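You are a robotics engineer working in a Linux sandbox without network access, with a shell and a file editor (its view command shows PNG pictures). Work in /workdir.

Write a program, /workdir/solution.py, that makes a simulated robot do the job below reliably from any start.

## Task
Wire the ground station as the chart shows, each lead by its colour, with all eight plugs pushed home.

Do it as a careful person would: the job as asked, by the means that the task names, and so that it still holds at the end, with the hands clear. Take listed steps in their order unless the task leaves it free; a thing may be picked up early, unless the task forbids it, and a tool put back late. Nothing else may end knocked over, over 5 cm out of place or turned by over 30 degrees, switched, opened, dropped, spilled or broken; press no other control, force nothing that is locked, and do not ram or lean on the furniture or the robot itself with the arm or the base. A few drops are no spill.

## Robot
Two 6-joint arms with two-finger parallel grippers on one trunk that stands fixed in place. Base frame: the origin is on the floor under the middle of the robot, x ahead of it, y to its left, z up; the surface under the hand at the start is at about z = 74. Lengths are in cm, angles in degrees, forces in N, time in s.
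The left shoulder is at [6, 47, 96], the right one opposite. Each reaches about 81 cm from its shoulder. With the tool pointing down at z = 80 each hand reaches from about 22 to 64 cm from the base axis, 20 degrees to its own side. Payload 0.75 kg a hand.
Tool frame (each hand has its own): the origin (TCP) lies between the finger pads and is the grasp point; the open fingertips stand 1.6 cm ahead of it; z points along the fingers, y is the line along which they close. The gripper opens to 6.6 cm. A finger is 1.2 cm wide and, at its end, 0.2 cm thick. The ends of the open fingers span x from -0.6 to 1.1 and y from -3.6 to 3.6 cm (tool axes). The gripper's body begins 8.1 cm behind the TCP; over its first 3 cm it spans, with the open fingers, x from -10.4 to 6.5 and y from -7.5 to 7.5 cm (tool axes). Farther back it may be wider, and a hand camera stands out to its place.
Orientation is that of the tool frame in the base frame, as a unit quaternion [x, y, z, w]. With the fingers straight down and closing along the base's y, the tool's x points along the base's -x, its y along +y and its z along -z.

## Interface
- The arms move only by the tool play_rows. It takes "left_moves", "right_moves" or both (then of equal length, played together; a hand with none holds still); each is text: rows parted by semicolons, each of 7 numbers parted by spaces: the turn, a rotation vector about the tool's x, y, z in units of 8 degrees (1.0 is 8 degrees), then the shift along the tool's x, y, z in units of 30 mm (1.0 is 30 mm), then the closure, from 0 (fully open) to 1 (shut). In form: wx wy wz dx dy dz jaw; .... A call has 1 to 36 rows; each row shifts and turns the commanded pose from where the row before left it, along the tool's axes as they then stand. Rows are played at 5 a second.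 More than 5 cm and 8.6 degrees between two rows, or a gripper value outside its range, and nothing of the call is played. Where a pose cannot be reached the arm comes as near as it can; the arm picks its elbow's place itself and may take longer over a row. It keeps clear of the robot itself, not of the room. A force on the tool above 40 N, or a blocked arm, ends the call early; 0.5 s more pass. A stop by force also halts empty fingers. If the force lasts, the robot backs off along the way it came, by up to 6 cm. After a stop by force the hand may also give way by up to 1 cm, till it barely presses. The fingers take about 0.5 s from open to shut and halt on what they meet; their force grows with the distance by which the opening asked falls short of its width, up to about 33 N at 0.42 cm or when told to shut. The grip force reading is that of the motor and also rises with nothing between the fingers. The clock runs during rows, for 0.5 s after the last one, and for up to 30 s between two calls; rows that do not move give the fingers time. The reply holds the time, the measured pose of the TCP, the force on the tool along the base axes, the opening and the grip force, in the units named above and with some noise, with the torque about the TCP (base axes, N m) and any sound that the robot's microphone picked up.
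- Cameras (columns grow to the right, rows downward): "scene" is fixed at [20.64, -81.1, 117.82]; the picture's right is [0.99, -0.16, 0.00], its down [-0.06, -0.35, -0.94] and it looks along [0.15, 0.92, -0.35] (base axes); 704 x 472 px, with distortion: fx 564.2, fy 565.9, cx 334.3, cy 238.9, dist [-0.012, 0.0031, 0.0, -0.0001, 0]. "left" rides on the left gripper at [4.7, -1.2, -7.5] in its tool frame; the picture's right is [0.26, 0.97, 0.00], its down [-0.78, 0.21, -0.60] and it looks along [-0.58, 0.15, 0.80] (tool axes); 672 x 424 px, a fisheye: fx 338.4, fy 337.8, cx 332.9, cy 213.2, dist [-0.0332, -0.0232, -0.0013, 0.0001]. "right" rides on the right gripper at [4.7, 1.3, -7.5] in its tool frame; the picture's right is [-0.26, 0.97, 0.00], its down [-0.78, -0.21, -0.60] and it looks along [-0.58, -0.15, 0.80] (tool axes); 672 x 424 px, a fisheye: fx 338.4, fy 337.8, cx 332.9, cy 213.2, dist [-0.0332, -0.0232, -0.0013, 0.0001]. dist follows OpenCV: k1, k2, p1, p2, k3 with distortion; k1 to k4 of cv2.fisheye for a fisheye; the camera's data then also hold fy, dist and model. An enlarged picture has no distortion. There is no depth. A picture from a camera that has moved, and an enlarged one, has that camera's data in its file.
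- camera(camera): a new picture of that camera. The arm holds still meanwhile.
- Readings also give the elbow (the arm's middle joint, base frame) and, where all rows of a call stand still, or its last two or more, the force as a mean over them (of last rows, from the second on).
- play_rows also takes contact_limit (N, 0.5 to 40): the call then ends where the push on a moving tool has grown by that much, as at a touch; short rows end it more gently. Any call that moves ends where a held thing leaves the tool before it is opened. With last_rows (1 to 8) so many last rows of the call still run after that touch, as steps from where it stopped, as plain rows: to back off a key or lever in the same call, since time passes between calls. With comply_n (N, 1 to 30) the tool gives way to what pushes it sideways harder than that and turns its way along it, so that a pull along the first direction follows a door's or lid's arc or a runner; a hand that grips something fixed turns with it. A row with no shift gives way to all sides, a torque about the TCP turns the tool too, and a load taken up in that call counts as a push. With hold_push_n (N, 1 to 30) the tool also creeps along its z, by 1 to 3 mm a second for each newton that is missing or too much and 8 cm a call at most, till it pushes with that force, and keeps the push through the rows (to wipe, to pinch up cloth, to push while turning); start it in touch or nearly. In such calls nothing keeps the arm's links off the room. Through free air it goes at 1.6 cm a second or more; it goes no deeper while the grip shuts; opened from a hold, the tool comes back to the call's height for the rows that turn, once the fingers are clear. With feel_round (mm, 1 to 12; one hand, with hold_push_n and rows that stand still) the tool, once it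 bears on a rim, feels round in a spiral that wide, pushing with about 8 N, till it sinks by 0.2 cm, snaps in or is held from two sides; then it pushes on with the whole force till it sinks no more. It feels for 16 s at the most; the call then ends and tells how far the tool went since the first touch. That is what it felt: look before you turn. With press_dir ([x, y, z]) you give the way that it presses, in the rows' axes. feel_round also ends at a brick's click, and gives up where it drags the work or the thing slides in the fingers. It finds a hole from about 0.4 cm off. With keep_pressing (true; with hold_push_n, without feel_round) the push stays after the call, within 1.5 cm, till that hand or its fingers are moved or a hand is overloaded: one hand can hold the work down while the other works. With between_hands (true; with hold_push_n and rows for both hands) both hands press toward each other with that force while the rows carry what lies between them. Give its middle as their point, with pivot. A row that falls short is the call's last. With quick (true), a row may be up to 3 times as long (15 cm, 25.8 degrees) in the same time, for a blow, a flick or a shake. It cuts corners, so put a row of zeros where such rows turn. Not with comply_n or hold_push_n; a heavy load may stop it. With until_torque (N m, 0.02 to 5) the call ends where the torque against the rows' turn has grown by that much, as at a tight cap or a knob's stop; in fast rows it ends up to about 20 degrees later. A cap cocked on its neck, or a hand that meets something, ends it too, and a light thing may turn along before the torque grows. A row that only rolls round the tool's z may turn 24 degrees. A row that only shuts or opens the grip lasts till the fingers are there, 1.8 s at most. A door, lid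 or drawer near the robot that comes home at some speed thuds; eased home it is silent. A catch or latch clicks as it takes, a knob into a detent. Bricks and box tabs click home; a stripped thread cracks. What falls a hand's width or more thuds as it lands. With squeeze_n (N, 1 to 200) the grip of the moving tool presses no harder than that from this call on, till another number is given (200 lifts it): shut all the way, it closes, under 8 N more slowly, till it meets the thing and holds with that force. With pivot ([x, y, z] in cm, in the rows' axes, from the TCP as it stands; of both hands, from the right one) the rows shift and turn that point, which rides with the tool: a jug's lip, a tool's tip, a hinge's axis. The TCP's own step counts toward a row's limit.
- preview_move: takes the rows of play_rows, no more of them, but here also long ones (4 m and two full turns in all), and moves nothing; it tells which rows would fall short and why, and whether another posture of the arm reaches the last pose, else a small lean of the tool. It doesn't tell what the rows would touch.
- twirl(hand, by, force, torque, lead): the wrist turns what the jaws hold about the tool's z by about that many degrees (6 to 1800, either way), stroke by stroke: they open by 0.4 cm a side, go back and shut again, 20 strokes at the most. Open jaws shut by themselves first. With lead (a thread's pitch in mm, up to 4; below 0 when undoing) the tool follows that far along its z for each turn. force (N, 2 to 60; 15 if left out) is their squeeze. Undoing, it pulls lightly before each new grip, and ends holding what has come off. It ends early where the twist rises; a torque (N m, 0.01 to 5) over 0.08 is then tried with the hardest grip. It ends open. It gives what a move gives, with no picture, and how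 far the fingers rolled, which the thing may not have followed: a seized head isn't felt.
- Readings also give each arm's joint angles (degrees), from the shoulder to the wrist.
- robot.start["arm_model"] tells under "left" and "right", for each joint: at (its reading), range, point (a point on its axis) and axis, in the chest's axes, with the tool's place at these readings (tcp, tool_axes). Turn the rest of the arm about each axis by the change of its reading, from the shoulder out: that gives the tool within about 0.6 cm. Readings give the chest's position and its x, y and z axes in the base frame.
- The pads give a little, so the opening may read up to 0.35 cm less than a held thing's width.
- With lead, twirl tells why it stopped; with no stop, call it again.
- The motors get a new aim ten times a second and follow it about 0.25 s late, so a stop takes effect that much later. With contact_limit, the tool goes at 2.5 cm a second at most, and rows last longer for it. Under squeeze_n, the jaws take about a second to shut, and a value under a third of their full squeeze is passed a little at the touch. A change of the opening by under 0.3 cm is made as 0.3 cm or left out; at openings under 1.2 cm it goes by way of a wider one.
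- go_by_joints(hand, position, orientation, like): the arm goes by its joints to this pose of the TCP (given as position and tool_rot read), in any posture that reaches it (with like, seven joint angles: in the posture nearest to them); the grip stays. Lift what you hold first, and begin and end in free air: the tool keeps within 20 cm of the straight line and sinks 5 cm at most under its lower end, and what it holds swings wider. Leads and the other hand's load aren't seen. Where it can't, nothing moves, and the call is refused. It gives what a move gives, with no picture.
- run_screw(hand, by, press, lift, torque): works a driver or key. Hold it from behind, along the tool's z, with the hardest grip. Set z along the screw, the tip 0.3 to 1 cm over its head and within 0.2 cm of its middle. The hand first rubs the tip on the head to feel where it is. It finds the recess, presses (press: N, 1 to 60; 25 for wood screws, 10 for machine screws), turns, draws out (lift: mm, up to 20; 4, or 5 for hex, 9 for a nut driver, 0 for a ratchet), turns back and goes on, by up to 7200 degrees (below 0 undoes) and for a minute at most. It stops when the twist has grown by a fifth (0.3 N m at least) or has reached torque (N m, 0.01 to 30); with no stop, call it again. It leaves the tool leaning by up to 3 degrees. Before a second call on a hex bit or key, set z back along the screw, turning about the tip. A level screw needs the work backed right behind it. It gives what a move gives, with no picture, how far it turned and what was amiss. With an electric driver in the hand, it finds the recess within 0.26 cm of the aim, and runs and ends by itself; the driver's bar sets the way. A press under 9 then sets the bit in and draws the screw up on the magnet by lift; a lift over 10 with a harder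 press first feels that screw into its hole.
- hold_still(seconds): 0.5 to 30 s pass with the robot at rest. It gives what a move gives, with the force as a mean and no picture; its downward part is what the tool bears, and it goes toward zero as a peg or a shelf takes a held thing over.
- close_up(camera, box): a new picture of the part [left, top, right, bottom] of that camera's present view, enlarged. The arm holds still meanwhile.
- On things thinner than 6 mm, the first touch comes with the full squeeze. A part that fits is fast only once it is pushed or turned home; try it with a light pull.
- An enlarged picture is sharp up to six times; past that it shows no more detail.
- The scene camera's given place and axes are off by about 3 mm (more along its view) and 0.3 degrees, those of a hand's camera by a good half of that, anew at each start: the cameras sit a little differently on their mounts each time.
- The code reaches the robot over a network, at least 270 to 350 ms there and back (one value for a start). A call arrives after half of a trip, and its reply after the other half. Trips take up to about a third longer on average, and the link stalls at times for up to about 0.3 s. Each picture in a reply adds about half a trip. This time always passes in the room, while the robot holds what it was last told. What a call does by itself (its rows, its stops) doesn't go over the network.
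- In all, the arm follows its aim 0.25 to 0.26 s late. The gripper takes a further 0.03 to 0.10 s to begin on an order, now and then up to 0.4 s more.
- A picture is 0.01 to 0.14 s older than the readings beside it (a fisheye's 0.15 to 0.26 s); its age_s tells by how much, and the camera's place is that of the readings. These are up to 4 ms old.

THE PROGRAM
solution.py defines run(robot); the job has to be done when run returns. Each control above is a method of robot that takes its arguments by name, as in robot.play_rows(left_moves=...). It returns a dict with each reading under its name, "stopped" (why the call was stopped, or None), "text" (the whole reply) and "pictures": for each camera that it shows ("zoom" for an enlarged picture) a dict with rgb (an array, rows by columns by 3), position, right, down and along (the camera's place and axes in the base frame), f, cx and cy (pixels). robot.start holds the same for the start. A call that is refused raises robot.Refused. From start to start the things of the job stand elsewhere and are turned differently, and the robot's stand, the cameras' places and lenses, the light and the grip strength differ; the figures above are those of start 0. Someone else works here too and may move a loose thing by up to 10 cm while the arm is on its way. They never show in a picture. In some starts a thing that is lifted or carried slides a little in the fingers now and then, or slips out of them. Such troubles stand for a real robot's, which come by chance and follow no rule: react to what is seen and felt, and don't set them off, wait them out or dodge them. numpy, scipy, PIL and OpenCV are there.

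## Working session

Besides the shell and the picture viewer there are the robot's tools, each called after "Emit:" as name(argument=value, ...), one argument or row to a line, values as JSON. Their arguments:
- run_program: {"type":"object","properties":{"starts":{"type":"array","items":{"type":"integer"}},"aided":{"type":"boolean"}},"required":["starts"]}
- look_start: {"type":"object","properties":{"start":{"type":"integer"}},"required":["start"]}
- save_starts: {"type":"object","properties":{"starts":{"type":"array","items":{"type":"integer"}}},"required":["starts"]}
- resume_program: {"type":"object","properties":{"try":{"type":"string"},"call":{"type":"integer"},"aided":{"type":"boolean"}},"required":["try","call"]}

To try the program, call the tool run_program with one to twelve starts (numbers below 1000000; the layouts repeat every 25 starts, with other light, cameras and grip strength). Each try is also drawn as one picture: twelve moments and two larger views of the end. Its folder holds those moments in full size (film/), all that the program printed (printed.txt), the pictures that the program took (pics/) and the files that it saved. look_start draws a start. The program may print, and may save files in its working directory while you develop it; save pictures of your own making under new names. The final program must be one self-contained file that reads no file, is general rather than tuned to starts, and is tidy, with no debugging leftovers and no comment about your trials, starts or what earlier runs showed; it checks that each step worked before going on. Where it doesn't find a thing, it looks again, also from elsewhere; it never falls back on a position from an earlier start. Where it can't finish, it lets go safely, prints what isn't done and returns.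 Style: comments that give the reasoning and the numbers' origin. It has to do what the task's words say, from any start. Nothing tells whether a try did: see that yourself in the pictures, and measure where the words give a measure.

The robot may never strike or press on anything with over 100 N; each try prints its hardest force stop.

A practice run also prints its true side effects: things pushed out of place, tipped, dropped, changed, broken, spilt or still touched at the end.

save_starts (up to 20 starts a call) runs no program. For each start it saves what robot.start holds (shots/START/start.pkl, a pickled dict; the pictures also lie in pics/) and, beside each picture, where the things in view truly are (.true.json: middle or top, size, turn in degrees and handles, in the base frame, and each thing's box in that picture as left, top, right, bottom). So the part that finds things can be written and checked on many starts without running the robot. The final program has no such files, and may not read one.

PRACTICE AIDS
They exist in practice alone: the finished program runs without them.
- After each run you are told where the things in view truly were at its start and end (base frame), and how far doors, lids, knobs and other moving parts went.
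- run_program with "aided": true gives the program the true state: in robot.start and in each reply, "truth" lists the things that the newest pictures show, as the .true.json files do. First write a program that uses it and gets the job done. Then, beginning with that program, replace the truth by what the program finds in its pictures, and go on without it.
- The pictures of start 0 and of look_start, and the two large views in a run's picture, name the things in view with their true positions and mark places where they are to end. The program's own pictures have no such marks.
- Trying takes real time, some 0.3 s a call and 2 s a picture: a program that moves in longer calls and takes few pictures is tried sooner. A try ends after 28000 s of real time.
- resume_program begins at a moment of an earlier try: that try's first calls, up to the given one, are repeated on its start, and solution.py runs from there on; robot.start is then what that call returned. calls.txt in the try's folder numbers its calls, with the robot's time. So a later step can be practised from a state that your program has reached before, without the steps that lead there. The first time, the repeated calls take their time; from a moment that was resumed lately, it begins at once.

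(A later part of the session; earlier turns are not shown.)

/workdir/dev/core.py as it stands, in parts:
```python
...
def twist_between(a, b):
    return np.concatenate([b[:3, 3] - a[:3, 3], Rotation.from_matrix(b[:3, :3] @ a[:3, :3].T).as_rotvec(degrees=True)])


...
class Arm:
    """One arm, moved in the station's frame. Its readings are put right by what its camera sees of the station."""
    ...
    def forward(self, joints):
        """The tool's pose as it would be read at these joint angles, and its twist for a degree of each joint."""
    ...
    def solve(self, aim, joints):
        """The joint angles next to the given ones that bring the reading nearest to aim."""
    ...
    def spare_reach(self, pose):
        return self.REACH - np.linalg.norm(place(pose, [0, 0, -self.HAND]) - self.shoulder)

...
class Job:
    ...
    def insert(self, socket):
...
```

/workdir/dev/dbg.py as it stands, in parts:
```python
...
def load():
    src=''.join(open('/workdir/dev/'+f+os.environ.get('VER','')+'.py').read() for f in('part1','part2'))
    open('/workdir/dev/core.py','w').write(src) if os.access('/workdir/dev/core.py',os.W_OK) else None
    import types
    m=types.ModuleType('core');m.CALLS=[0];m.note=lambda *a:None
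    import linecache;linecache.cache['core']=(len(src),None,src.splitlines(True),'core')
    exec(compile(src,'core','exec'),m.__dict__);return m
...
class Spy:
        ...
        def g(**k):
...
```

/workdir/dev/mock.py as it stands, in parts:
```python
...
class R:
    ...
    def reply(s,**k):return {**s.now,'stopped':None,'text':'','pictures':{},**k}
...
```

View /workdir/pics/a.png

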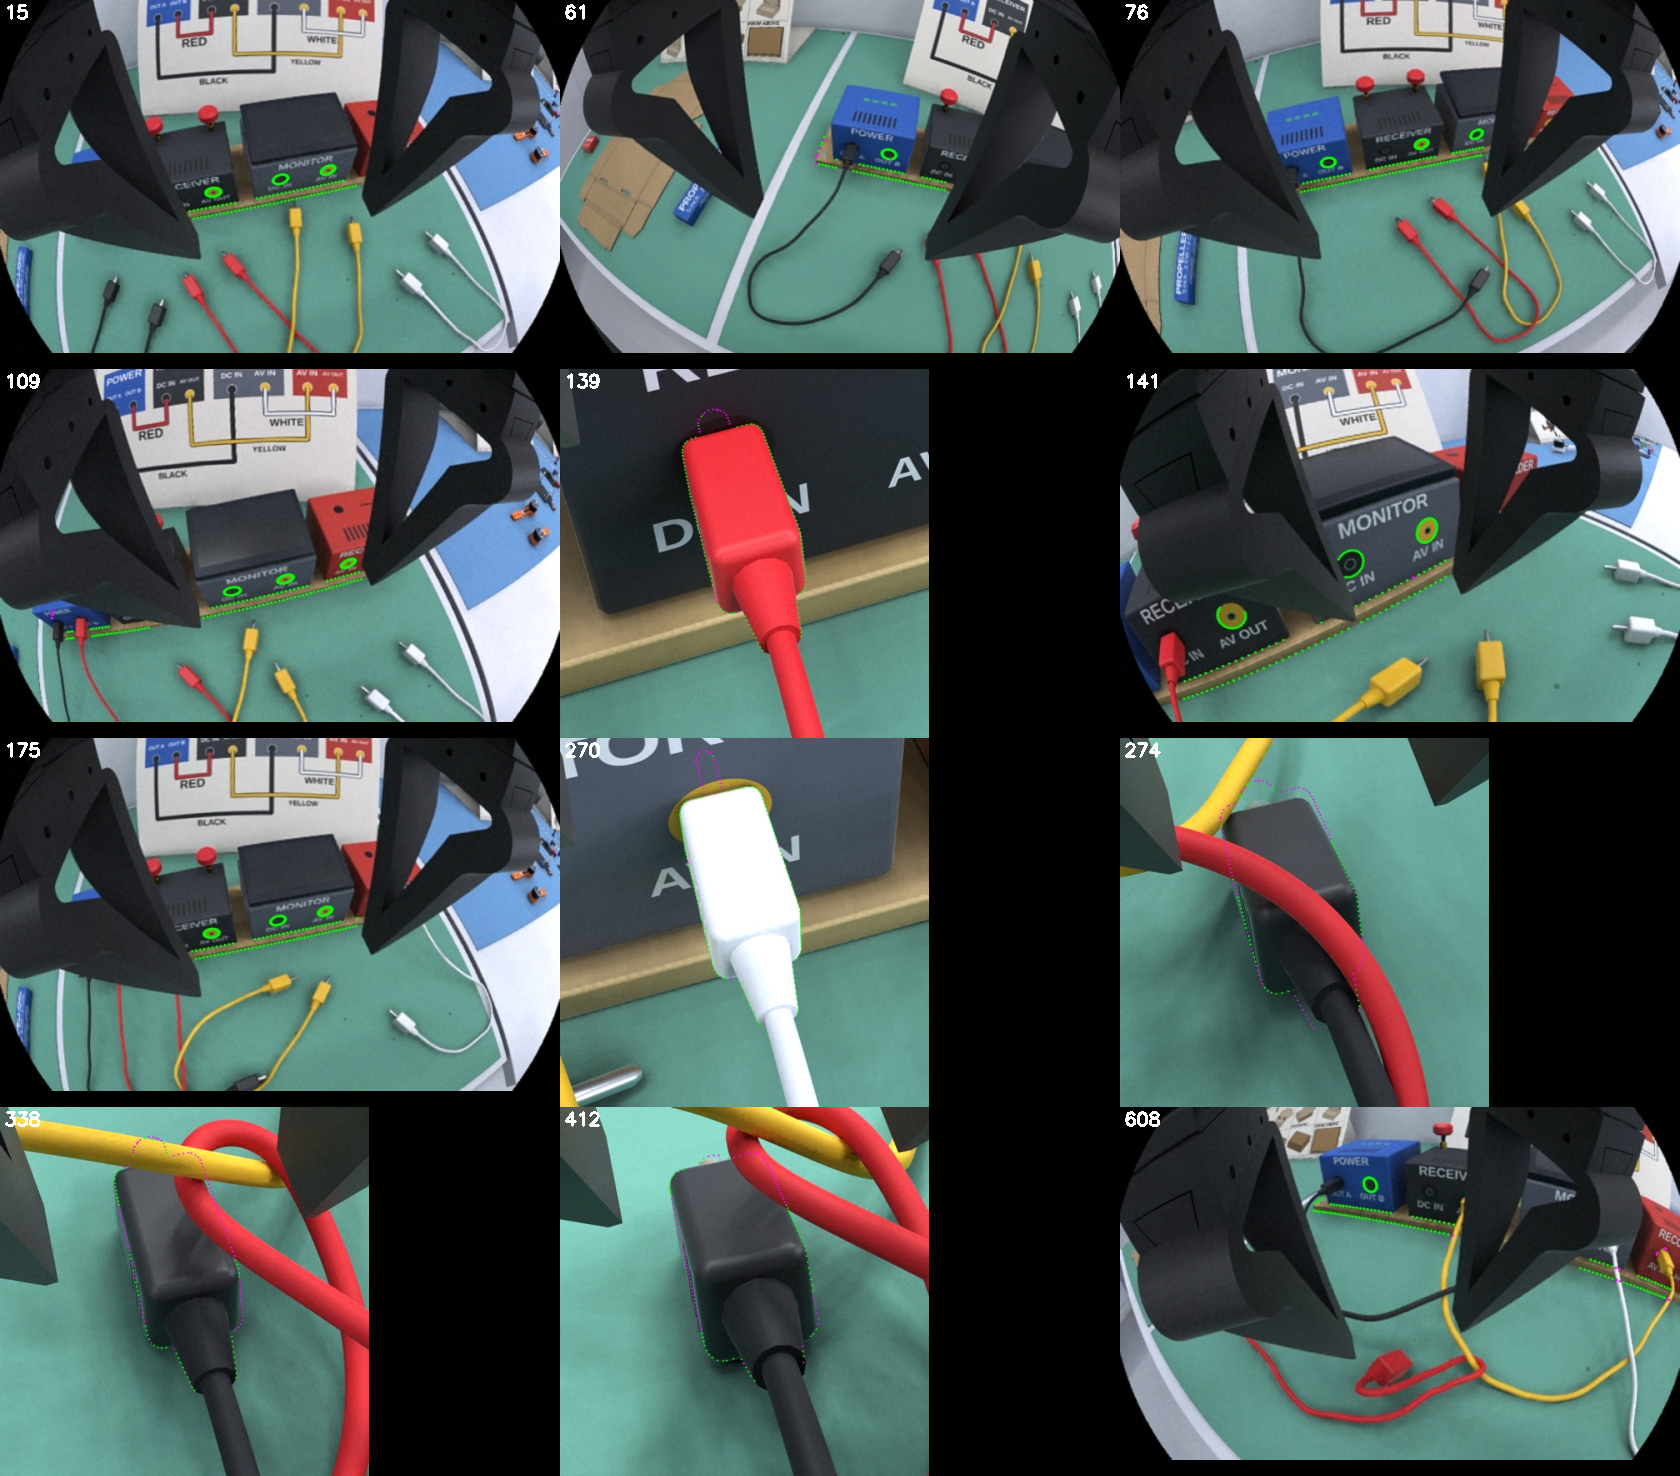

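```bash
cd /workdir; python - <<'E'
import re,glob,numpy as np
for d in sorted(glob.glob('runs/017_*')):
    L=open(d+'/log.txt').read().splitlines()
    for i,l in enumerate(L):
        m=re.match(r'\[(\d+)\] ===== (\w+) (.*) (left|right) (-?\d+) \[\s*(-?[\d.]+)\s+(-?[\d.]+)\s*\]',l)
        if not m:continue
        c=m[2];x,y=float(m[6]),float(m[7]);seen=None;got=False
        for k in L[i+1:]:
            if 'width' in k:got=True
            if 'FAILED' in k and not got:break
            if got and ' loose ' in k:
                f=re.findall(c+r'\((-?\d+),(-?\d+),(-?\d+):([\d.]+)\)',k)
                f=[tuple(map(float,a)) for a in f if float(a[3])>0.7]
                if f:seen=min(f,key=lambda a:np.hypot(a[0]-x,a[1]-y));break
        if seen:print(d[9:],m[1],c,re.sub(' +',' ',m[3]),'->',(x,y),'seen',seen[:3],'off',round(np.hypot(seen[0]-x,seen[1]-y),1))
E
python - <<'E'
import pickle,numpy as np
def tape(run):
    f=open(f'/workdir/runs/{run}/tape.pkl','rb');o=[]
    while True:
        try:o.append(pickle.load(f))
        except EOFError:return o
T=tape('017_start21')
for n in range(182,197):
    r=T[n];print(n,r['call'][0],r['call'][1].get('contact_limit'),r['left_position'],r['left_ft_force'],r['left_joint angles'],r['stopped'] and r['stopped'][:30])
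E
```

```text
start0 85 white [-11.3 -16.7] -> (-21.0, 1.5) seen (-13.0, -23.0, -33.0) off 25.8
start1 8 black [-8.4 15.6] -> (-21.0, 3.0) seen (-19.0, 3.0, -36.0) off 2.0
start1 122 yellow [ -8.2 -10.2] -> (-13.0, -4.5) seen (-8.0, -3.0, -12.0) off 5.2
start11 53 red [-12.7 6.1] -> (-11.0, 22.5) seen (-11.0, 22.0, 33.0) off 0.5
start14 5 black [-9.4 16.8] -> (-21.0, 6.0) seen (-20.0, 6.0, -12.0) off 1.0
start14 132 yellow [-7.8 -7.8] -> (-11.0, -4.5) seen (-11.0, -4.0, 6.0) off 0.5
start18 45 black [-15.4 9. ] -> (-21.0, 3.0) seen (-20.0, 3.0, -60.0) off 1.0
start18 60 red [-8.9 9. ] -> (-13.0, 12.0) seen (-12.0, 12.0, 15.0) off 1.0
start18 161 black POWER OUT A -> (-21.0, 27.0) seen (-21.0, 27.0, 6.0) off 0.0
start18 250 yellow [-6.6 -8.6] -> (-11.0, -4.5) seen (-11.0, -5.0, 12.0) off 0.5
start21 52 yellow [-9.7 -6.5] -> (-19.0, -6.0) seen (-19.0, -6.0, -18.0) off 0.0
start21 132 black [-10.8 17.9] -> (-19.0, 6.0) seen (-19.0, 6.0, -12.0) off 0.0
start21 324 red RECEIVER DC IN -> (-21.0, 4.5) seen (-19.0, 4.0, -33.0) off 2.1
start3 10 black [-14.9 14.3] -> (-21.0, 0.0) seen (-21.0, -0.0, -27.0) off 0.0
start3 122 black [-17.8 4.4] -> (-21.0, 1.5) seen (-20.0, 0.0, -42.0) off 1.8
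start3 137 black [-19.6 0.2] -> (-17.0, 4.5) seen (-16.0, 4.0, -6.0) off 1.1
start3 152 yellow [ -6.4 -10.9] -> (-17.0, -1.5) seen (-15.0, -0.0, 48.0) off 2.5
start7 15 yellow [ -7.6 -10.8] -> (-11.0, -6.0) seen (-11.0, -6.0, 15.0) off 0.0
start7 61 black [-12.6 14. ] -> (-19.0, 3.0) seen (-18.0, 3.0, -51.0) off 1.0
start7 175 white [-15.7 -15.1] -> (-19.0, -12.0) seen (-18.0, -11.0, 42.0) off 1.4
start7 189 white [-17.7 -10.8] -> (-21.0, -7.5) seen (-20.0, -7.0, 54.0) off 1.1
start7 277 red RECEIVER DC IN -> (-9.0, 9.0) seen (-6.0, 9.0, 27.0) off 3.0
start7 341 white MONITOR AV IN -> (-9.0, -3.0) seen (-9.0, -3.0, 18.0) off 0.0
start7 415 red POWER OUT B -> (-21.0, 22.5) seen (-16.0, 22.0, 12.0) off 5.0
start7 459 black [-15.2 2.2] -> (-9.0, 16.5) seen (-8.0, 15.0, -3.0) off 1.8
start7 522 yellow [-16.1 0.9] -> (-15.0, -3.0) seen (-16.0, 1.0, 15.0) off 4.1
start7 531 black [-9. 7.6] -> (-13.0, 13.5) seen (-12.0, 13.0, -6.0) off 1.1
182 play_rows None [37.86, -2.99, 82.08] [-8.2, 18.6, 1.4] [64.2, 60.7, 0.0, 38.2, -20.4, 81.1, 93.5] NoneTraceback (most recent call last):
  File "<stdin>", line 9, in <module>
KeyError: 'left_position'
```

```bash
cd /workdir; cat > dev/tp.py <<'E'
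import pickle,sys,numpy as np
def tape(run):
    f=open(f'/workdir/runs/{run}/tape.pkl','rb');o=[]
    while True:
        try:o.append(pickle.load(f))
        except EOFError:return o
if __name__=='__main__':
    T=tape(sys.argv[1]);h=sys.argv[2]
    for n in range(int(sys.argv[3]),int(sys.argv[4])+1):
        r=T[n]
        if h+'_position' in r:print(n,r['call'][0][:4],r['call'][1].get('contact_limit') or '',r[h+'_position'],r[h+'_ft_force'],r[h+'_width'],r.get('heard') or '',(r['stopped'] or '')[:60])
E
python dev/tp.py 017_start21 left 182 196; python dev/tp.py 017_start21 right 326 356;  awk -F'[][]' '($2>=474 && $2<=506)' runs/017_start7/log.txt | cut -c1-150 | tail -22
```

```text
182 play  [37.86, -2.99, 82.08] [-8.2, 18.6, 1.4] 3.98  
184 play 20 [39.22, -2.7, 78.44] [-9.9, 17.5, 2.5] 2.98  
186 play 20 [40.29, -2.4, 76.1] [7.6, -15.0, -0.7] 2.97  stopped in row 9 (left hand): the force on the tool changed 
187 play  [40.28, -2.39, 76.1] [7.7, -13.7, -0.9] 2.98  
188 play  [38.95, -2.94, 79.12] [5.6, -10.1, -5.0] 2.98  
189 play  [36.98, -3.49, 85.12] [0.4, 0.2, -4.5] 2.98  
190 play  [36.49, -3.49, 81.81] [0.1, -0.7, 4.1] 3.98  
192 play 20 [39.22, -2.74, 78.06] [-7.4, 17.2, 1.7] 2.98  
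194 play 20 [40.27, -2.31, 75.85] [-0.2, 0.4, 1.4] 2.97  stopped in row 9 (left hand): the force on the tool changed 
195 play  [40.28, -2.32, 75.87] [0.0, 1.0, 0.0] 2.97  
196 play  [38.48, -2.88, 78.32] [9.0, -19.1, -5.1] 2.98  
326 play  [46.52, 3.43, 83.9] [-8.5, -14.2, 2.1] 3.98  
328 play 20 [47.76, 4.41, 82.12] [-11.9, -16.1, 1.6] 2.98  
330 play 20 [48.95, 4.89, 79.46] [-12.5, -17.8, 2.7] 2.98  
331 play  [48.94, 4.89, 79.44] [-13.4, -18.0, 3.5] 1.29  
332 play  [48.94, 4.89, 79.44] [-11.9, -16.9, 3.9] 1.29  
333 play  [48.95, 4.9, 79.43] [-3.6, -7.1, 3.7] 1.29  
334 play  [48.97, 4.9, 79.44] [-9.8, -21.3, 3.3] 1.29  
335 play  [48.99, 4.9, 79.45] [-6.0, -20.7, 3.9] 1.29  
336 play  [49.04, 4.91, 79.45] [-6.8, -23.2, 4.9] 1.29  
337 play  [49.08, 4.93, 79.46] [-6.9, -26.5, 8.1] 1.29  
338 play  [49.09, 4.92, 79.46] [-2.7, -22.6, 7.1] 1.29  
339 play  [49.09, 4.92, 79.46] [-1.8, -25.9, 7.8] 1.29  
340 play  [49.09, 4.92, 79.46] [1.8, -22.7, 7.1] 1.29  
341 play  [49.03, 4.88, 79.48] [-3.8, -3.8, 1.1] 1.29  stopped in row 4 (right hand): the arm was blocked; the comm
342 play  [49.03, 4.88, 79.49] [-9.3, -13.0, 1.0] 1.27  
343 play  [49.04, 4.88, 79.49] [-3.3, -8.7, 1.1] 1.27  
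344 play  [49.04, 4.89, 79.47] [13.1, 10.8, 2.6] 1.27  
345 play  [49.06, 4.89, 79.49] [-4.7, -19.0, 2.4] 1.27  
346 play  [49.05, 4.89, 79.49] [-2.8, -19.1, 0.6] 1.27  
347 play  [48.97, 4.88, 79.49] [1.0, -17.1, 2.3] 1.27  
348 play  [48.96, 4.89, 79.47] [18.6, 5.7, 4.1] 1.27  
349 play  [48.95, 4.9, 79.47] [2.7, -19.7, 4.6] 1.27  
350 play  [48.84, 4.89, 79.48] [4.5, -19.8, 4.7] 1.27  
351 play  [48.73, 4.9, 79.52] [-5.8, -7.4, -0.2] 1.27  stopped in row 4 (right hand): the arm was blocked; the comm
352 play  [48.73, 4.89, 79.53] [-11.0, -15.8, 0.5] 1.27  
353 play  [48.74, 4.89, 79.53] [-8.5, -17.0, 0.0] 1.27  
354 play  [48.62, 4.9, 79.5] [5.8, 1.7, 3.1] 1.27  
355 play  [45.23, 7.52, 79.35] [1.7, 5.6, 1.2] 1.27 pop 
356 play  [42.66, 7.34, 78.85] [12.6, 20.7, -3.5] 1.27  
[487] mouth ok [(21, 21), (21, 21), (24, 24)] [-0.01  0.02  0.02  0.01 -0.01  0.  ] 0.1
[487] creep [-0.89  0.09 -0.04] [-9.1 -7.2  2.6]
[488] creep [-0.78  0.02 -0.02] [-8.3 -7.4  2.9]
[489] creep [-0.42 -0.03  0.07] [-9.7 -7.5  1.8]
[490] creep [-0.23 -0.    0.01] [-9.7 -8.5  2.7]
[491] creep [ 0.   -0.04  0.03] [-9.3 -8.1  3. ]
[492] push 2 [ 0.3  -0.08  0.1 ] [-1.6  0.3  2.4] [-0.   0.4 -0.5]
[493] push 4 [ 0.33 -0.05  0.07] [-3.7  0.9  1.2] [-0.   0.1 -0.1]
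[494] push 6 [ 0.51 -0.01  0.01] [-7.5 -2.8  1. ] [ 0.2 -0.2  0.2]
[495] push 8 [ 0.6  -0.01 -0.  ] [-13.9  -6.4   1.2] [-0.1 -0.2  0.5]
[496] push 10 [ 0.79  0.03 -0.02] [-16.3  -6.5   1.4] [-0.1 -0.2  0.2]
[497] push 12 [ 0.95  0.02 -0.03] [-19.2  -9.2   2.1] [-0.2  0.   0.1]
[498] push 14 [ 0.94  0.03 -0.04] [-19.   -3.7   3.5] [-0.2  0.   0.1]
[499] push 16 [ 0.95  0.03 -0.05] [-23.3  -6.9   3.5] [-0.2  0.  -0. ]
[500] push 18 [ 0.96  0.05 -0.06] [-26.8  -9.4   3.2] [-0.3  0.2  0. ]
[501] push 20 [ 0.98  0.05 -0.07] [-26.   -6.5   3.1] [-0.3  0.2 -0.1]
[502] push 22 [ 1.26  0.09 -0.11] [-24.9  -4.2   2.4] [ 0.2 -0.2  0.1]
[503] TEXT stopped in row 4 (right hand): the force on the tool passed its limit at 40 N (the readings are from after the stop); the commanded pose is
[503] FAILED stopped in row 4 (right hand): the force on the tool passed its limit at 40 N (the readings are from after the stop); the commanded pose 
[504] pull 0 [ 1.34  0.   -0.06] [-4.6 -3.3  1.9]
[505] pull -3 [ 1.34 -0.01 -0.06] [-3.5 -6.8  1.5]
[506] pull -6 [ 1.34 -0.01 -0.06] [-3.3 -7.2  3.1]
```

```bash
cd /workdir; python - <<'E'
import re,glob,numpy as np
num=r'\[([^\]]*)\]'
for d in sorted(glob.glob('runs/017_*')):
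    cur=None;rows=[]
    def flush():
        global rows
        if rows and last is not None:
            a=rows[min(2,len(rows)-1)];b=rows[-2] if len(rows)>1 else rows[-1]
            if b[0]>=16 or not snap:print(d[14:],n,cur,'| creepF',last[:2],'| f6',a[1][1:],a[2][:2],'| f',b[0],b[1],b[2],'end',rows[-1][1][0],'' if snap else 'NOSNAP')
        rows=[]
    snap=False;last=None
    for l in open(d+'/log.txt'):
        if '=====' in l:cur=' '.join(l.split()[-5:]) if 'IN' in l or 'OUT' in l else ''
        if 'heard: snap' in l:snap=True
        m=re.match(r'\[(\d+)\] push (\d+) '+num+' '+num,l)
        if m:n=m[1];rows.append((int(m[2]),np.array(m[3].split(),float),np.array(m[4].split(),float)));continue
        if 'TEXT' in l:continue
        if rows:flush();snap=False
        m=re.match(r'\[(\d+)\] creep '+num+' '+num,l)
        if m:last=np.array(m[3].split(),float)
E
```

```text
0 47 left 25 POWER OUT B | creepF [-8.5  6.9] | f6 [ 0.02 -0.02] [-8.6  4. ] | f 16 [ 0.7   0.03 -0.01] [-20.1   5.2   2.8] end 1.1 
0 134 right 25 RECORDER AV IN | creepF [-6.8 -4.2] | f6 [-0.01  0.03] [-9.1 -1.8] | f 26 [ 1.21 -0.12 -0.05] [-29.4  -2.9   6.5] end 1.61 
0 218 right 25 MONITOR AV IN | creepF [-7.4 -5.9] | f6 [-0.   -0.01] [-9.6 -3.5] | f 16 [ 1.11 -0.   -0.02] [-20.3  -4.1   4.4] end 1.47 
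0 253 right 25 RECORDER AV OUT | creepF [-6.4 -3.4] | f6 [-0.03 -0.01] [-10.6  -2.8] | f 20 [ 1.08 -0.07 -0.01] [-25.   -3.3   4.3] end 1.51 
0 321 left 15 POWER OUT A | creepF [-7.8  4.4] | f6 [ 0.05 -0.05] [-8.6  1.2] | f 16 [ 0.74  0.07 -0.06] [-22.3   4.5   3.9] end 1.13 
1 48 left 25 POWER OUT A | creepF [-6.1  3.5] | f6 [ 0.02 -0.01] [-12.3   5.3] | f 16 [ 0.67  0.02 -0.01] [-18.6   4.    5.5] end 1.03 
1 82 left 25 POWER OUT B | creepF [-6.5  4.6] | f6 [-0.01  0.01] [-10.9   5.2] | f 18 [0.68 0.   0.03] [-23.1   7.7   3.7] end 1.04 
1 116 left 25 RECEIVER DC IN | creepF [-5.9  6.3] | f6 [-0.01 -0.  ] [-10.8   7.4] | f 16 [ 0.65  0.01 -0.  ] [-20.2   5.3   4.7] end 1.02 
1 189 right 15 MONITOR AV IN | creepF [-6.5 -8.1] | f6 [ 0.04 -0.02] [-7.3 -2.5] | f 16 [1.09 0.06 0.01] [-19.8  -5.7   2.4] end 1.51 
1 291 right 25 RECORDER AV OUT | creepF [-6.6 -4.7] | f6 [ 0.01 -0.01] [-10.4  -4.9] | f 16 [1.05 0.07 0.  ] [-17.5  -3.9   5. ] end 1.46 
11 26 right 25 RECORDER AV OUT | creepF [-7.6 -3.1] | f6 [-0.08  0.02] [-11.6  -3. ] | f 4 [ 0.17 -0.09  0.03] [-6.6 -1.2  2.5] end 0.19 NOSNAP
11 45 right 25 RECORDER AV OUT | creepF [-7.6 -3.1] | f6 [-0.   -0.03] [-11.4  -3.1] | f 18 [ 1.11 -0.02 -0.01] [-21.9  -3.    2.5] end 1.53 
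11 125 right 35 MONITOR AV IN | creepF [-7.  -6.8] | f6 [-0.01  0.02] [-9.6 -5. ] | f 16 [ 0.99 -0.01 -0.01] [-21.6  -8.1   2.7] end 1.43 
11 157 right 15 RECORDER AV IN | creepF [-8.3 -4.7] | f6 [-0.08 -0.02] [-12.5  -3.3] | f 20 [ 1.13 -0.06 -0.09] [-22.7  -2.4   1.9] end 1.54 
11 184 left 25 RECEIVER DC IN | creepF [-9.1 10. ] | f6 [-0.05 -0.07] [-4.  -4.8] | f 4 [ 0.15 -0.04 -0.05] [-3.1 -3.6  5.9] end 0.17 NOSNAP
11 268 left 25 POWER OUT A | creepF [-7.1  4.8] | f6 [ 0.01 -0.07] [-7.2  0.6] | f 16 [ 0.69 -0.01 -0.08] [-20.5   3.2   3.7] end 1.09 
14 45 left 15 POWER OUT B | creepF [-12.    9.9] | f6 [-0.01 -0.02] [-17.6  10.3] | f 16 [ 0.66 -0.09 -0.06] [-29.8  13.1   2.4] end 1.04 
14 104 right 15 RECORDER AV OUT | creepF [-7.4 -0.9] | f6 [-0.06  0.01] [-8.5 -0.8] | f 4 [ 0.14 -0.06 -0.  ] [-9.4 -1.2  0.9] end 0.15 NOSNAP
14 122 right 15 RECORDER AV OUT | creepF [-8.6 -1.7] | f6 [ 0.   -0.07] [-6.1 -1. ] | f 18 [ 1.08  0.04 -0.07] [-20.9  -1.7   3.1] end 1.49 
14 171 right 15 MONITOR AV IN | creepF [-7.8 -5.3] | f6 [-0.01 -0.02] [-13.6  -5. ] | f 16 [ 1.05  0.   -0.04] [-20.5  -4.5   2.6] end 1.45 
14 204 right 25 RECORDER AV IN | creepF [-7.7 -2.9] | f6 [-0.01 -0.05] [-11.9  -2.7] | f 18 [ 1.34  0.04 -0.07] [-19.1  -1.7   1.2] end 1.54 
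14 302 right 25 MONITOR DC IN | creepF [-8.2 -6.4] | f6 [ 0.02 -0.04] [-11.9  -7.6] | f 16 [ 0.69  0.04 -0.04] [-25.1  -7.9   4.3] end 1.06 
14 363 left 15 POWER OUT B | creepF [-10.5   8.9] | f6 [-0.05  0.01] [-15.9   8.9] | f 16 [ 0.66 -0.1  -0.02] [-27.8  11.5   2.7] end 1.03 
18 37 left 35 POWER OUT A | creepF [-10.2  11. ] | f6 [0.01 0.02] [-13.8   9.3] | f 16 [ 0.64 -0.02  0.02] [-23.1   7.2   4.8] end 1.0 
18 104 right 25 POWER OUT B | creepF [-12.6 -14.3] | f6 [ 0.13 -0.05] [-3.6  2.4] | f 26 [ 0.7   0.28 -0.02] [-19.7  -3.8  -0.2] end 0.68 NOSNAP
18 146 right 15 RECORDER AV OUT | creepF [-8.8 -0.7] | f6 [ 0.02 -0.06] [-4.6  0.8] | f 20 [ 1.15  0.01 -0.07] [-27.5  -1.7   1.7] end 1.53 
18 291 right 25 MONITOR AV IN | creepF [-8.1 -4.1] | f6 [0.02 0.01] [-10.9  -4.3] | f 18 [ 1.07  0.07 -0.02] [-22.   -2.8   4.1] end 1.44 
18 328 right 15 RECORDER AV IN | creepF [-9.  -1.8] | f6 [-0.03  0.04] [-11.7  -1.9] | f 24 [ 1.35  0.04 -0.06] [-18.8   1.   -3.1] end 1.54 
18 361 right 25 RECEIVER AV OUT | creepF [-9.2 -8.4] | f6 [ 0.   -0.04] [-13.3  -8.6] | f 16 [ 1.05  0.05 -0.05] [-24.7 -10.3   4.3] end 1.39 
18 427 right 25 MONITOR DC IN | creepF [-9.1 -6.2] | f6 [ 0.03 -0.01] [-4.8  0.5] | f 18 [ 0.68  0.1  -0.03] [-24.4  -3.9   3.2] end 1.08 
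21 44 right 15 RECORDER AV OUT | creepF [-8.4 -3.6] | f6 [-0.01 -0.05] [-13.9  -3.2] | f 18 [ 1.07 -0.02 -0.02] [-24.5  -4.1   1.9] end 1.47 
21 93 right 25 MONITOR AV IN | creepF [-7.5 -7.7] | f6 [-0.03  0.  ] [-4.9  1. ] | f 18 [ 1.29 -0.03  0.01] [-20.1  -3.4  -0.4] end 1.45 
21 124 right 25 RECORDER AV IN | creepF [-7.7 -4.8] | f6 [-0.02 -0.05] [-7.  -1.8] | f 16 [ 1.12 -0.02 -0.05] [-20.7  -2.7   2.9] end 1.51 
21 173 left 25 POWER OUT B | creepF [-8.4  7.3] | f6 [-0.01 -0.  ] [-10.    4.7] | f 16 [ 0.63 -0.05 -0.04] [-25.5   9.2   3.5] end 1.04 
21 309 left 25 POWER OUT A | creepF [-8.2  6.1] | f6 [ 0.02 -0.03] [-8.3  3.2] | f 16 [ 0.85  0.01 -0.05] [-17.9   3.8   3. ] end 1.11 
3 49 left 25 POWER OUT A | creepF [-7.9  5.3] | f6 [ 0.04 -0.04] [-9.1  2.7] | f 16 [ 0.73  0.01 -0.07] [-22.1   6.1   3.4] end 1.08 
3 193 right 15 RECORDER AV OUT | creepF [-6.7 -3.3] | f6 [ 0.02 -0.04] [-4.4  0.1] | f 20 [ 1.11  0.03 -0.07] [-24.4  -3.2   3.5] end 1.51 
3 257 right 25 RECORDER AV IN | creepF [-7.9 -4.1] | f6 [ 0.03 -0.02] [-12.7  -4.3] | f 18 [ 1.09  0.08 -0.05] [-20.9  -2.2   2.8] end 1.48 
3 290 right 25 RECEIVER AV OUT | creepF [ -8.8 -13.5] | f6 [0.05 0.02] [-6.7 -1.5] | f 14 [1.   0.16 0.  ] [-24.9 -13.3   4.6] end 1.05 NOSNAP
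7 167 right 15 RECORDER AV OUT | creepF [-7.5 -2.1] | f6 [ 0.   -0.05] [-12.5  -1.2] | f 18 [ 1.04  0.05 -0.06] [-21.6  -1.2   4. ] end 1.44 
7 231 right 25 RECORDER AV IN | creepF [-8.7 -1.6] | f6 [ 0.01 -0.06] [-9.1 -0.9] | f 22 [ 1.15  0.05 -0.07] [-24.   -1.4   3.6] end 1.52 
7 264 right 15 MONITOR AV IN | creepF [-9.1 -4.5] | f6 [ 0.01 -0.04] [-9.8 -1.7] | f 16 [ 1.05  0.02 -0.02] [-23.   -3.    2.8] end 1.47 
7 402 right 25 MONITOR AV IN | creepF [-8.1 -4.3] | f6 [0.01 0.01] [-8.   0.7] | f 18 [ 1.06  0.03 -0.01] [-20.5  -1.7   3.1] end 1.47 
7 502 right 25 RECEIVER AV OUT | creepF [-9.3 -8.1] | f6 [-0.01  0.01] [-7.5 -2.8] | f 20 [ 0.98  0.05 -0.07] [-26.   -6.5   3.1] end 1.26 NOSNAP
7 572 right 15 RECEIVER AV OUT | creepF [-9.8 -8.3] | f6 [ 0.01 -0.01] [-15.2  -8.3] | f 20 [ 1.12  0.1  -0.06] [-29.1  -7.9   4.8] end 1.5 
```

```bash
cd /workdir; cat > dev/re_tau.py <<'E'
import sys,os,pickle;sys.path.insert(0,'/workdir/dev')
os.environ['VER']='_v4'
import dbg,numpy as np,cv2
run=sys.argv[1];os.makedirs('/tmp/re_'+run,exist_ok=True);os.chdir('/tmp/re_'+run)
class R:
    class Refused(Exception):pass
out=[]
def entry(m,spy):
    def rec(a,kind,f=0):
        tw=a.forward(a.joints)[1];M=a.base[:3,:3]@a.reply[a.side+'_moment']
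        tau=-(np.degrees(tw[:3].T)/100@a.force+tw[3:].T@M)
        off=np.linalg.solve(tw,m.twist_between(a.read,a.command))
        out.append(dict(n=m.CALLS[0],kind=kind,side=a.side,f=f,tau=tau,off=off,lag=a.lag.copy(),dirx=np.linalg.solve(tw,np.eye(6)[0]),q=a.joints[a.JOINTS],spare=a.spare_reach(a.pose),F=a.force,M=M))
    cr=m.Arm.creep;pr=m.Arm.press
    def cr2(a,t):cr(a,t);rec(a,'creep')
    def pr2(a,g,f):pr(a,g,f);rec(a,'press',f)
    m.Arm.creep,m.Arm.press=cr2,pr2
    m.run(spy)
dbg.run(R(),entry,keep=False,replay=(run,10**6))
pickle.dump(out,open(f'/workdir/runs/{run}/tau.pkl','wb'))
E
for s in 18 3; do python dev/re_tau.py 017_start$s & done; wait; for s in 0 14; do python dev/re_tau.py 017_start$s & done; wait
python - <<'E'
import pickle,numpy as np
np.set_printoptions(precision=2,suppress=True,linewidth=200)
for s in (18,3,0,14):
    D=pickle.load(open(f'/workdir/runs/017_start{s}/tau.pkl','rb'))
    for a,b in zip(D,D[1:]):
        if a['kind']=='creep' and b['kind']=='press':print(s,a['n'],a['side'][0],'spare %.1f'%a['spare'],'tau',a['tau'],'dir',a['dirx'],'lag',a['lag'])
D=pickle.load(open(f'/workdir/runs/017_start18/tau.pkl','rb'))
for a in D:
    if 88<=a['n']<=104:print(a['n'],a['kind'],a['f'],'tau',a['tau'],'off',a['off'],a['F'])
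E
```

```text
18 28 l spare 5.2 tau [ 0.79 -0.7  -3.36 -0.47 -2.4  -0.02] dir [-0.81  1.39 -2.8   1.01  0.65 -1.98] lag [-0.25  0.7  -0.4 ]
18 90 r spare 0.8 tau [ 0.78 -2.08 -3.68  0.06 -3.29 -0.01] dir [-0.71  3.56 -7.16  0.71  3.42 -1.56] lag [-0.25  0.7  -0.4 ]
18 135 r spare 16.8 tau [-0.53 -0.14 -2.61 -0.25 -1.51 -0.04] dir [-0.32  1.4  -2.66  0.29  1.22 -0.65] lag [-0.25  0.7  -0.4 ]
18 204 r spare 2.2 tau [ 0.98 -1.75 -4.02 -0.17 -3.44 -0.06] dir [-0.71  2.4  -4.79  0.53  2.01 -1.63] lag [-0.25  0.7  -0.4 ]
18 237 l spare 0.7 tau [ 1.44 -1.64 -3.88 -0.03 -3.8  -0.04] dir [-0.74  3.01 -6.03  0.75  2.58 -1.94] lag [-0.25  0.7  -0.4 ]
18 281 r spare 14.9 tau [ 0.1  -0.5  -2.77 -0.24 -1.47 -0.  ] dir [-0.63  1.29 -2.51  0.88  0.94 -1.56] lag [-0.25  0.7  -0.4 ]
18 315 r spare 14.2 tau [-0.47 -0.38 -2.75 -0.28 -1.66 -0.03] dir [-0.41  1.46 -2.79  0.2   1.29 -0.65] lag [-0.25  0.7  -0.4 ]
18 352 r spare 6.3 tau [ 0.58 -0.8  -3.14 -0.18 -2.23  0.01] dir [-0.72  1.57 -3.11  0.58  1.2  -1.47] lag [-0.25  0.7  -0.4 ]
18 384 l spare 5.1 tau [ 0.59 -0.82 -3.31 -0.46 -2.39 -0.05] dir [-0.8   1.44 -2.88  0.88  0.8  -1.85] lag [-0.25  0.7  -0.4 ]
18 417 r spare 11.7 tau [ 0.38 -1.32 -3.57 -0.38 -1.95 -0.07] dir [-0.7   1.32 -2.58  0.76  0.93 -1.54] lag [-0.25  0.7  -0.4 ]
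3 40 l spare 12.8 tau [-0.14 -0.23 -2.69 -0.3  -1.52 -0.04] dir [-0.79  1.16 -2.27  0.67  0.83 -1.5 ] lag [-0.25  0.7  -0.4 ]
3 74 l spare 9.3 tau [ 0.72 -0.84 -3.45 -0.17 -2.1  -0.05] dir [-0.79  1.24 -2.43  0.55  0.94 -1.39] lag [-0.25  0.7  -0.4 ]
3 109 r spare 0.9 tau [ 0.58 -2.33 -4.47 -0.26 -3.49 -0.14] dir [-0.79  2.09 -4.19  0.69  1.84 -1.55] lag [-0.25  0.7  -0.4 ]
3 182 r spare 17.0 tau [ 0.1  -0.2  -2.33 -0.17 -1.3  -0.08] dir [-0.65  1.23 -2.32  0.38  0.98 -1.06] lag [-0.25  0.7  -0.4 ]
3 217 r spare 10.3 tau [ 0.25 -0.33 -3.14 -0.18 -2.05 -0.08] dir [-0.78  1.24 -2.41  0.32  1.01 -1.15] lag [-0.25  0.7  -0.4 ]
3 247 r spare 17.0 tau [-0.23 -0.38 -2.79 -0.34 -1.36 -0.03] dir [-0.8   1.11 -2.14  0.92  0.7  -1.75] lag [-0.25  0.7  -0.4 ]
3 282 r spare 3.0 tau [ 1.62 -0.81 -3.45 -0.27 -2.9  -0.09] dir [-0.85  1.41 -2.85  0.65  0.78 -1.73] lag [-0.25  0.7  -0.4 ]
3 354 r spare 7.9 tau [ 0.03 -0.59 -3.09 -0.44 -1.96 -0.08] dir [-0.83  1.2  -2.38  0.6   0.79 -1.52] lag [-0.25  0.7  -0.4 ]
0 38 l spare 8.8 tau [-0.06 -0.51 -3.07 -0.35 -1.83 -0.07] dir [-0.82  1.17 -2.3   0.64  0.82 -1.49] lag [-0.25  0.7  -0.4 ]
0 71 l spare 3.3 tau [ 0.   -0.75 -2.42 -0.24 -1.67 -0.06] dir [-0.8   1.43 -2.84  0.5   1.12 -1.39] lag [-0.25  0.7  -0.4 ]
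0 120 r spare 16.7 tau [ 0.07  0.13 -2.25 -0.28 -1.18 -0.1 ] dir [-0.81  1.1  -2.11  1.12  0.7  -1.92] lag [-0.25  0.7  -0.4 ]
0 158 r spare 1.9 tau [ 0.14 -1.17 -3.54 -0.42 -2.89 -0.08] dir [-0.82  1.7  -3.39  0.56  1.27 -1.59] lag [-0.25  0.7  -0.4 ]
0 209 r spare 12.5 tau [ 0.02 -0.06 -2.57 -0.37 -1.45 -0.07] dir [-0.87  1.07 -2.09  0.91  0.59 -1.8 ] lag [-0.25  0.7  -0.4 ]
0 242 r spare 19.9 tau [ 0.09  0.06 -2.14 -0.25 -0.95 -0.07] dir [-0.78  1.09 -2.09  1.61  0.59 -2.39] lag [-0.25  0.7  -0.4 ]
0 279 r spare 10.1 tau [ 0.76 -0.63 -2.85 -0.46 -1.57 -0.07] dir [-0.92  0.97 -1.97  1.04  0.2  -2.01] lag [-0.25  0.7  -0.4 ]
0 312 l spare 11.6 tau [-0.47 -0.63 -2.77 -0.36 -1.48 -0.07] dir [-0.79  1.17 -2.27  0.6   0.9  -1.4 ] lag [-0.25  0.7  -0.4 ]
14 36 l spare 3.7 tau [-0.45 -1.7  -4.2  -0.21 -2.96 -0.09] dir [-0.71  1.74 -3.42  0.1   1.66 -0.8 ] lag [-0.25  0.7  -0.4 ]
14 70 r spare 1.1 tau [ 0.46 -1.72 -4.03 -0.29 -3.12 -0.07] dir [-0.79  1.81 -3.62  0.5   1.48 -1.47] lag [-0.25  0.7  -0.4 ]
14 101 r spare 18.6 tau [-0.64 -0.2  -2.36 -0.29 -1.28 -0.07] dir [-0.52  1.25 -2.35  0.36  1.04 -0.89] lag [-0.25  0.7  -0.4 ]
14 112 r spare 18.6 tau [-0.51 -0.27 -2.81 -0.29 -1.47 -0.06] dir [-0.53  1.24 -2.34  0.39  1.03 -0.92] lag [-0.25  0.7  -0.4 ]
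14 162 r spare 12.3 tau [ 0.17 -0.36 -2.84 -0.19 -1.69 -0.11] dir [-0.73  1.23 -2.36  0.33  1.01 -1.09] lag [-0.25  0.7  -0.4 ]
14 194 r spare 18.6 tau [-0.24 -0.21 -2.57 -0.33 -1.18 -0.06] dir [-0.71  1.14 -2.19  1.11  0.76 -1.84] lag [-0.25  0.7  -0.4 ]
14 229 r spare 4.4 tau [ 0.41 -1.56 -3.81 -0.41 -2.42 -0.09] dir [-0.81  1.36 -2.69  0.51  0.99 -1.44] lag [-0.25  0.7  -0.4 ]
14 259 l spare 9.7 tau [ 0.33 -0.39 -3.06 -0.21 -1.95 -0.09] dir [-0.78  1.23 -2.43  0.54  0.97 -1.36] lag [-0.25  0.7  -0.4 ]
14 293 r spare 11.0 tau [ 0.07 -0.81 -3.18 -0.44 -1.68 -0.1 ] dir [-0.84  1.11 -2.19  0.8   0.68 -1.68] lag [-0.25  0.7  -0.4 ]
14 354 l spare 3.6 tau [-0.28 -1.65 -3.77 -0.13 -2.66 -0.07] dir [-0.7   1.79 -3.54  0.08  1.73 -0.77] lag [-0.25  0.7  -0.4 ]
88 creep 0 tau [ 0.08 -1.46 -3.56 -0.15 -3.31 -0.06] off [-0.25  0.7  -0.4   0.    0.   -0.  ] [-13.66 -13.94   2.5 ]
89 creep 0 tau [ 0.87 -1.96 -3.86  0.02 -3.51 -0.06] off [-0.25  0.7  -0.4  -0.   -0.    0.  ] [-13.36 -15.24   1.9 ]
90 creep 0 tau [ 0.78 -2.08 -3.68  0.06 -3.29 -0.01] off [-0.25  0.7  -0.4  -0.   -0.    0.  ] [-12.56 -14.35   1.4 ]
91 press 2 tau [-0.37 -1.93 -3.66 -0.26 -3.52  0.04] off [-0.67  0.36  0.15 -0.56 -0.32  0.49] [-14.86 -14.24   2.  ]
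92 press 4 tau [-1.78 -1.03 -2.23 -0.48 -2.4   0.03] off [-1.5  -0.37  1.53 -1.02 -1.35  0.51] [-11.83  -8.15   1.9 ]
93 press 6 tau [-2.97  0.49  0.1  -0.79 -0.15  0.08] off [-2.12 -0.55  1.65 -1.35 -1.32  0.39] [-3.59  2.42  1.2 ]
94 press 8 tau [-2.75 -1.34 -2.42 -0.95 -2.51 -0.06] off [-2.73  0.13  0.21 -1.55 -0.66  0.27] [-12.63  -6.85   1.6 ]
95 press 10 tau [-4.34 -1.27 -1.84 -1.21 -1.68  0.12] off [-3.37  0.89 -1.52 -1.78  0.28  0.47] [-11.01  -2.25   0.6 ]
96 press 12 tau [-4.26 -0.55 -1.44 -1.2  -1.58  0.06] off [-4.04  1.58 -3.08 -2.    1.07  0.45] [-11.21  -2.55   1.6 ]
97 press 14 tau [-5.45 -1.18 -1.87 -1.64 -1.77  0.02] off [-4.68  1.69 -3.46 -2.27  1.26  0.57] [-12.91  -1.75   0.9 ]
98 press 16 tau [-6.5  -1.5  -2.38 -1.8  -2.31  0.14] off [-5.32  1.59 -3.45 -2.52  1.26  0.46] [-16.72  -3.63   1.2 ]
99 press 18 tau [-5.87 -2.11 -2.68 -1.67 -2.32  0.14] off [-6.    2.72 -5.88 -2.73  2.47  0.33] [-15.92  -4.13   0.2 ]
100 press 20 tau [-6.87 -3.66 -4.64 -1.86 -3.84  0.24] off [-6.65  3.66 -8.16 -2.58  4.36  0.06] [-23.04  -9.3    0.  ]
101 press 22 tau [-7.89 -2.2  -2.7  -2.03 -2.08  0.13] off [ -7.46   4.78 -10.79  -2.31   5.91  -0.49] [-17.2   -1.03  -0.2 ]
102 press 24 tau [-8.54 -4.27 -4.29 -2.23 -2.98  0.29] off [ -8.05   5.49 -12.43  -2.62   6.97  -0.42] [-20.72  -3.61  -2.2 ]
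103 press 26 tau [-7.94 -2.81 -3.41 -1.97 -2.74  0.31] off [ -8.72   7.21 -16.13  -2.72   9.11  -0.61] [-19.72  -3.82  -0.2 ]
104 press 28 tau [-9.52 -2.57 -2.57 -2.42 -1.69  0.23] off [ -9.38   7.85 -17.7   -2.87  10.18  -0.63] [-16.59   2.77  -1.3 ]
```

```bash
cd /workdir; python - <<'E'
import re,glob,numpy as np
E=[];G=[]
for d in sorted(glob.glob('runs/017_*')):
    for l in open(d+'/log.txt'):
        m=re.match(r'\[(\d+)\] down \[([^\]]*)\] \[([^\]]*)\]',l)
        if m:E.append([*map(float,m[2].split()),*map(float,m[3].split())])
        m=re.match(r'\[(\d+)\] gap (.*) (-?[\d.]+) ([\d.]+)$',l)
        if m:G.append((float(m[3]),float(m[4]),m[2]))
E=np.array(E);np.set_printoptions(precision=2,suppress=True)
print(len(E));print(np.percentile(E,[0,5,50,95,100],axis=0))
for s in sorted({g[2] for g in G}):
    a=np.array([g[:2] for g in G if g[2]==s]);print(s,len(a),np.percentile(a[:,0],[0,10,50,90,100]),np.percentile(a[:,1],[0,50]))
E
cat dev/t_plan.py
```

```text
104
[[-16.3  -17.8    1.9   -0.33  -0.46  -2.23]
 [-11.87 -13.39   2.62  -0.11  -0.24  -0.24]
 [ -7.35  -4.3    5.05   0.05   0.01  -0.01]
 [ -0.2   11.18  11.79   0.18   0.23   0.21]
 [  1.4   14.5   15.7    0.59   0.38   0.24]]
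MONITOR AV IN 18 [-0.08 -0.04 -0.01  0.04  0.04] [0.98 0.98]
MONITOR DC IN 12 [-0.08 -0.08 -0.04 -0.02  0.03] [0.41 0.49]
POWER OUT A 16 [-0.11 -0.09 -0.03  0.03  0.12] [0.6  0.65]
POWER OUT B 15 [-0.04 -0.02  0.01  0.12  0.21] [0.9  0.98]
RECEIVER AV OUT 15 [-0.03 -0.03 -0.01  0.02  0.02] [0.95 0.98]
RECEIVER DC IN 15 [-0.02  0.    0.02  0.08  0.11] [0.96 0.98]
RECORDER AV IN 17 [-0.11 -0.09 -0.07 -0.04 -0.03] [0.95 0.98]
RECORDER AV OUT 17 [-0.07 -0.06 -0.03 -0.02 -0.01] [0.96 0.98]
import sys;sys.path.insert(0,'/workdir/dev')
import dbg,pickle,numpy as np,time,json
m=dbg.load();m.note=lambda *a:None;m.SHOW=lambda *a:None
class R:Refused=Exception
for n in map(int,sys.argv[1:]) if sys.argv[1:] else range(25):
    r=R();r.start=pickle.load(open(f'/workdir/shots/{n}/start.pkl','rb'));job=m.Job(r);b=job.bench;base=job.arms[0].base
    T=[t for t in json.load(open(f'/workdir/shots/{n}/pics/000_scene.true.json'))['things'] if 'plug' in t['name']]
    if len(T)!=8:print(n,'only',len(T));continue
    for t,c in zip(T,['red']*2+['black']*2+['yellow']*2+['white']*2):
        P=base@m.frame(m.turned('z',t['yaw']+90),t['centre']);b.loose.append(m.Plug(c,m.lying(*P[:2,3],m.heading(P)),1))
    out=[];t0=time.time()
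    for _ in range(14):
        if not b.loose:break
        before=b.best_order(b.loose)[3];s=b.choose()
        if s is None:out.append('NONE');break
        k=[i for i,p in enumerate(b.loose) if p is s.plug][0];b.loose.pop(k)
        tag=f'{s.plug.colour[0]}{s.plug.pose[1,3]:.0f}{s.arm.side[0].upper()}'+(f'!{before[k]:.1f}' if before[k]>0.05 else '')
        if s.socket:b.seated[s.socket]=m.Seat(m.in_socket(s.socket),s.arm,s.grip);out.append(tag+f'>{m.SOCKETS[s.socket]:.0f}'+(f'({s.cost:.0f})' if s.cost>4 else ''))
        else:b.loose.append(s.plug._replace(pose=s.spot));out.append('['+tag+f'>{s.spot[0,3]:.0f},{s.spot[1,3]:.0f}]')
    print(n,' '.join(out),round(time.time()-t0,1))
```

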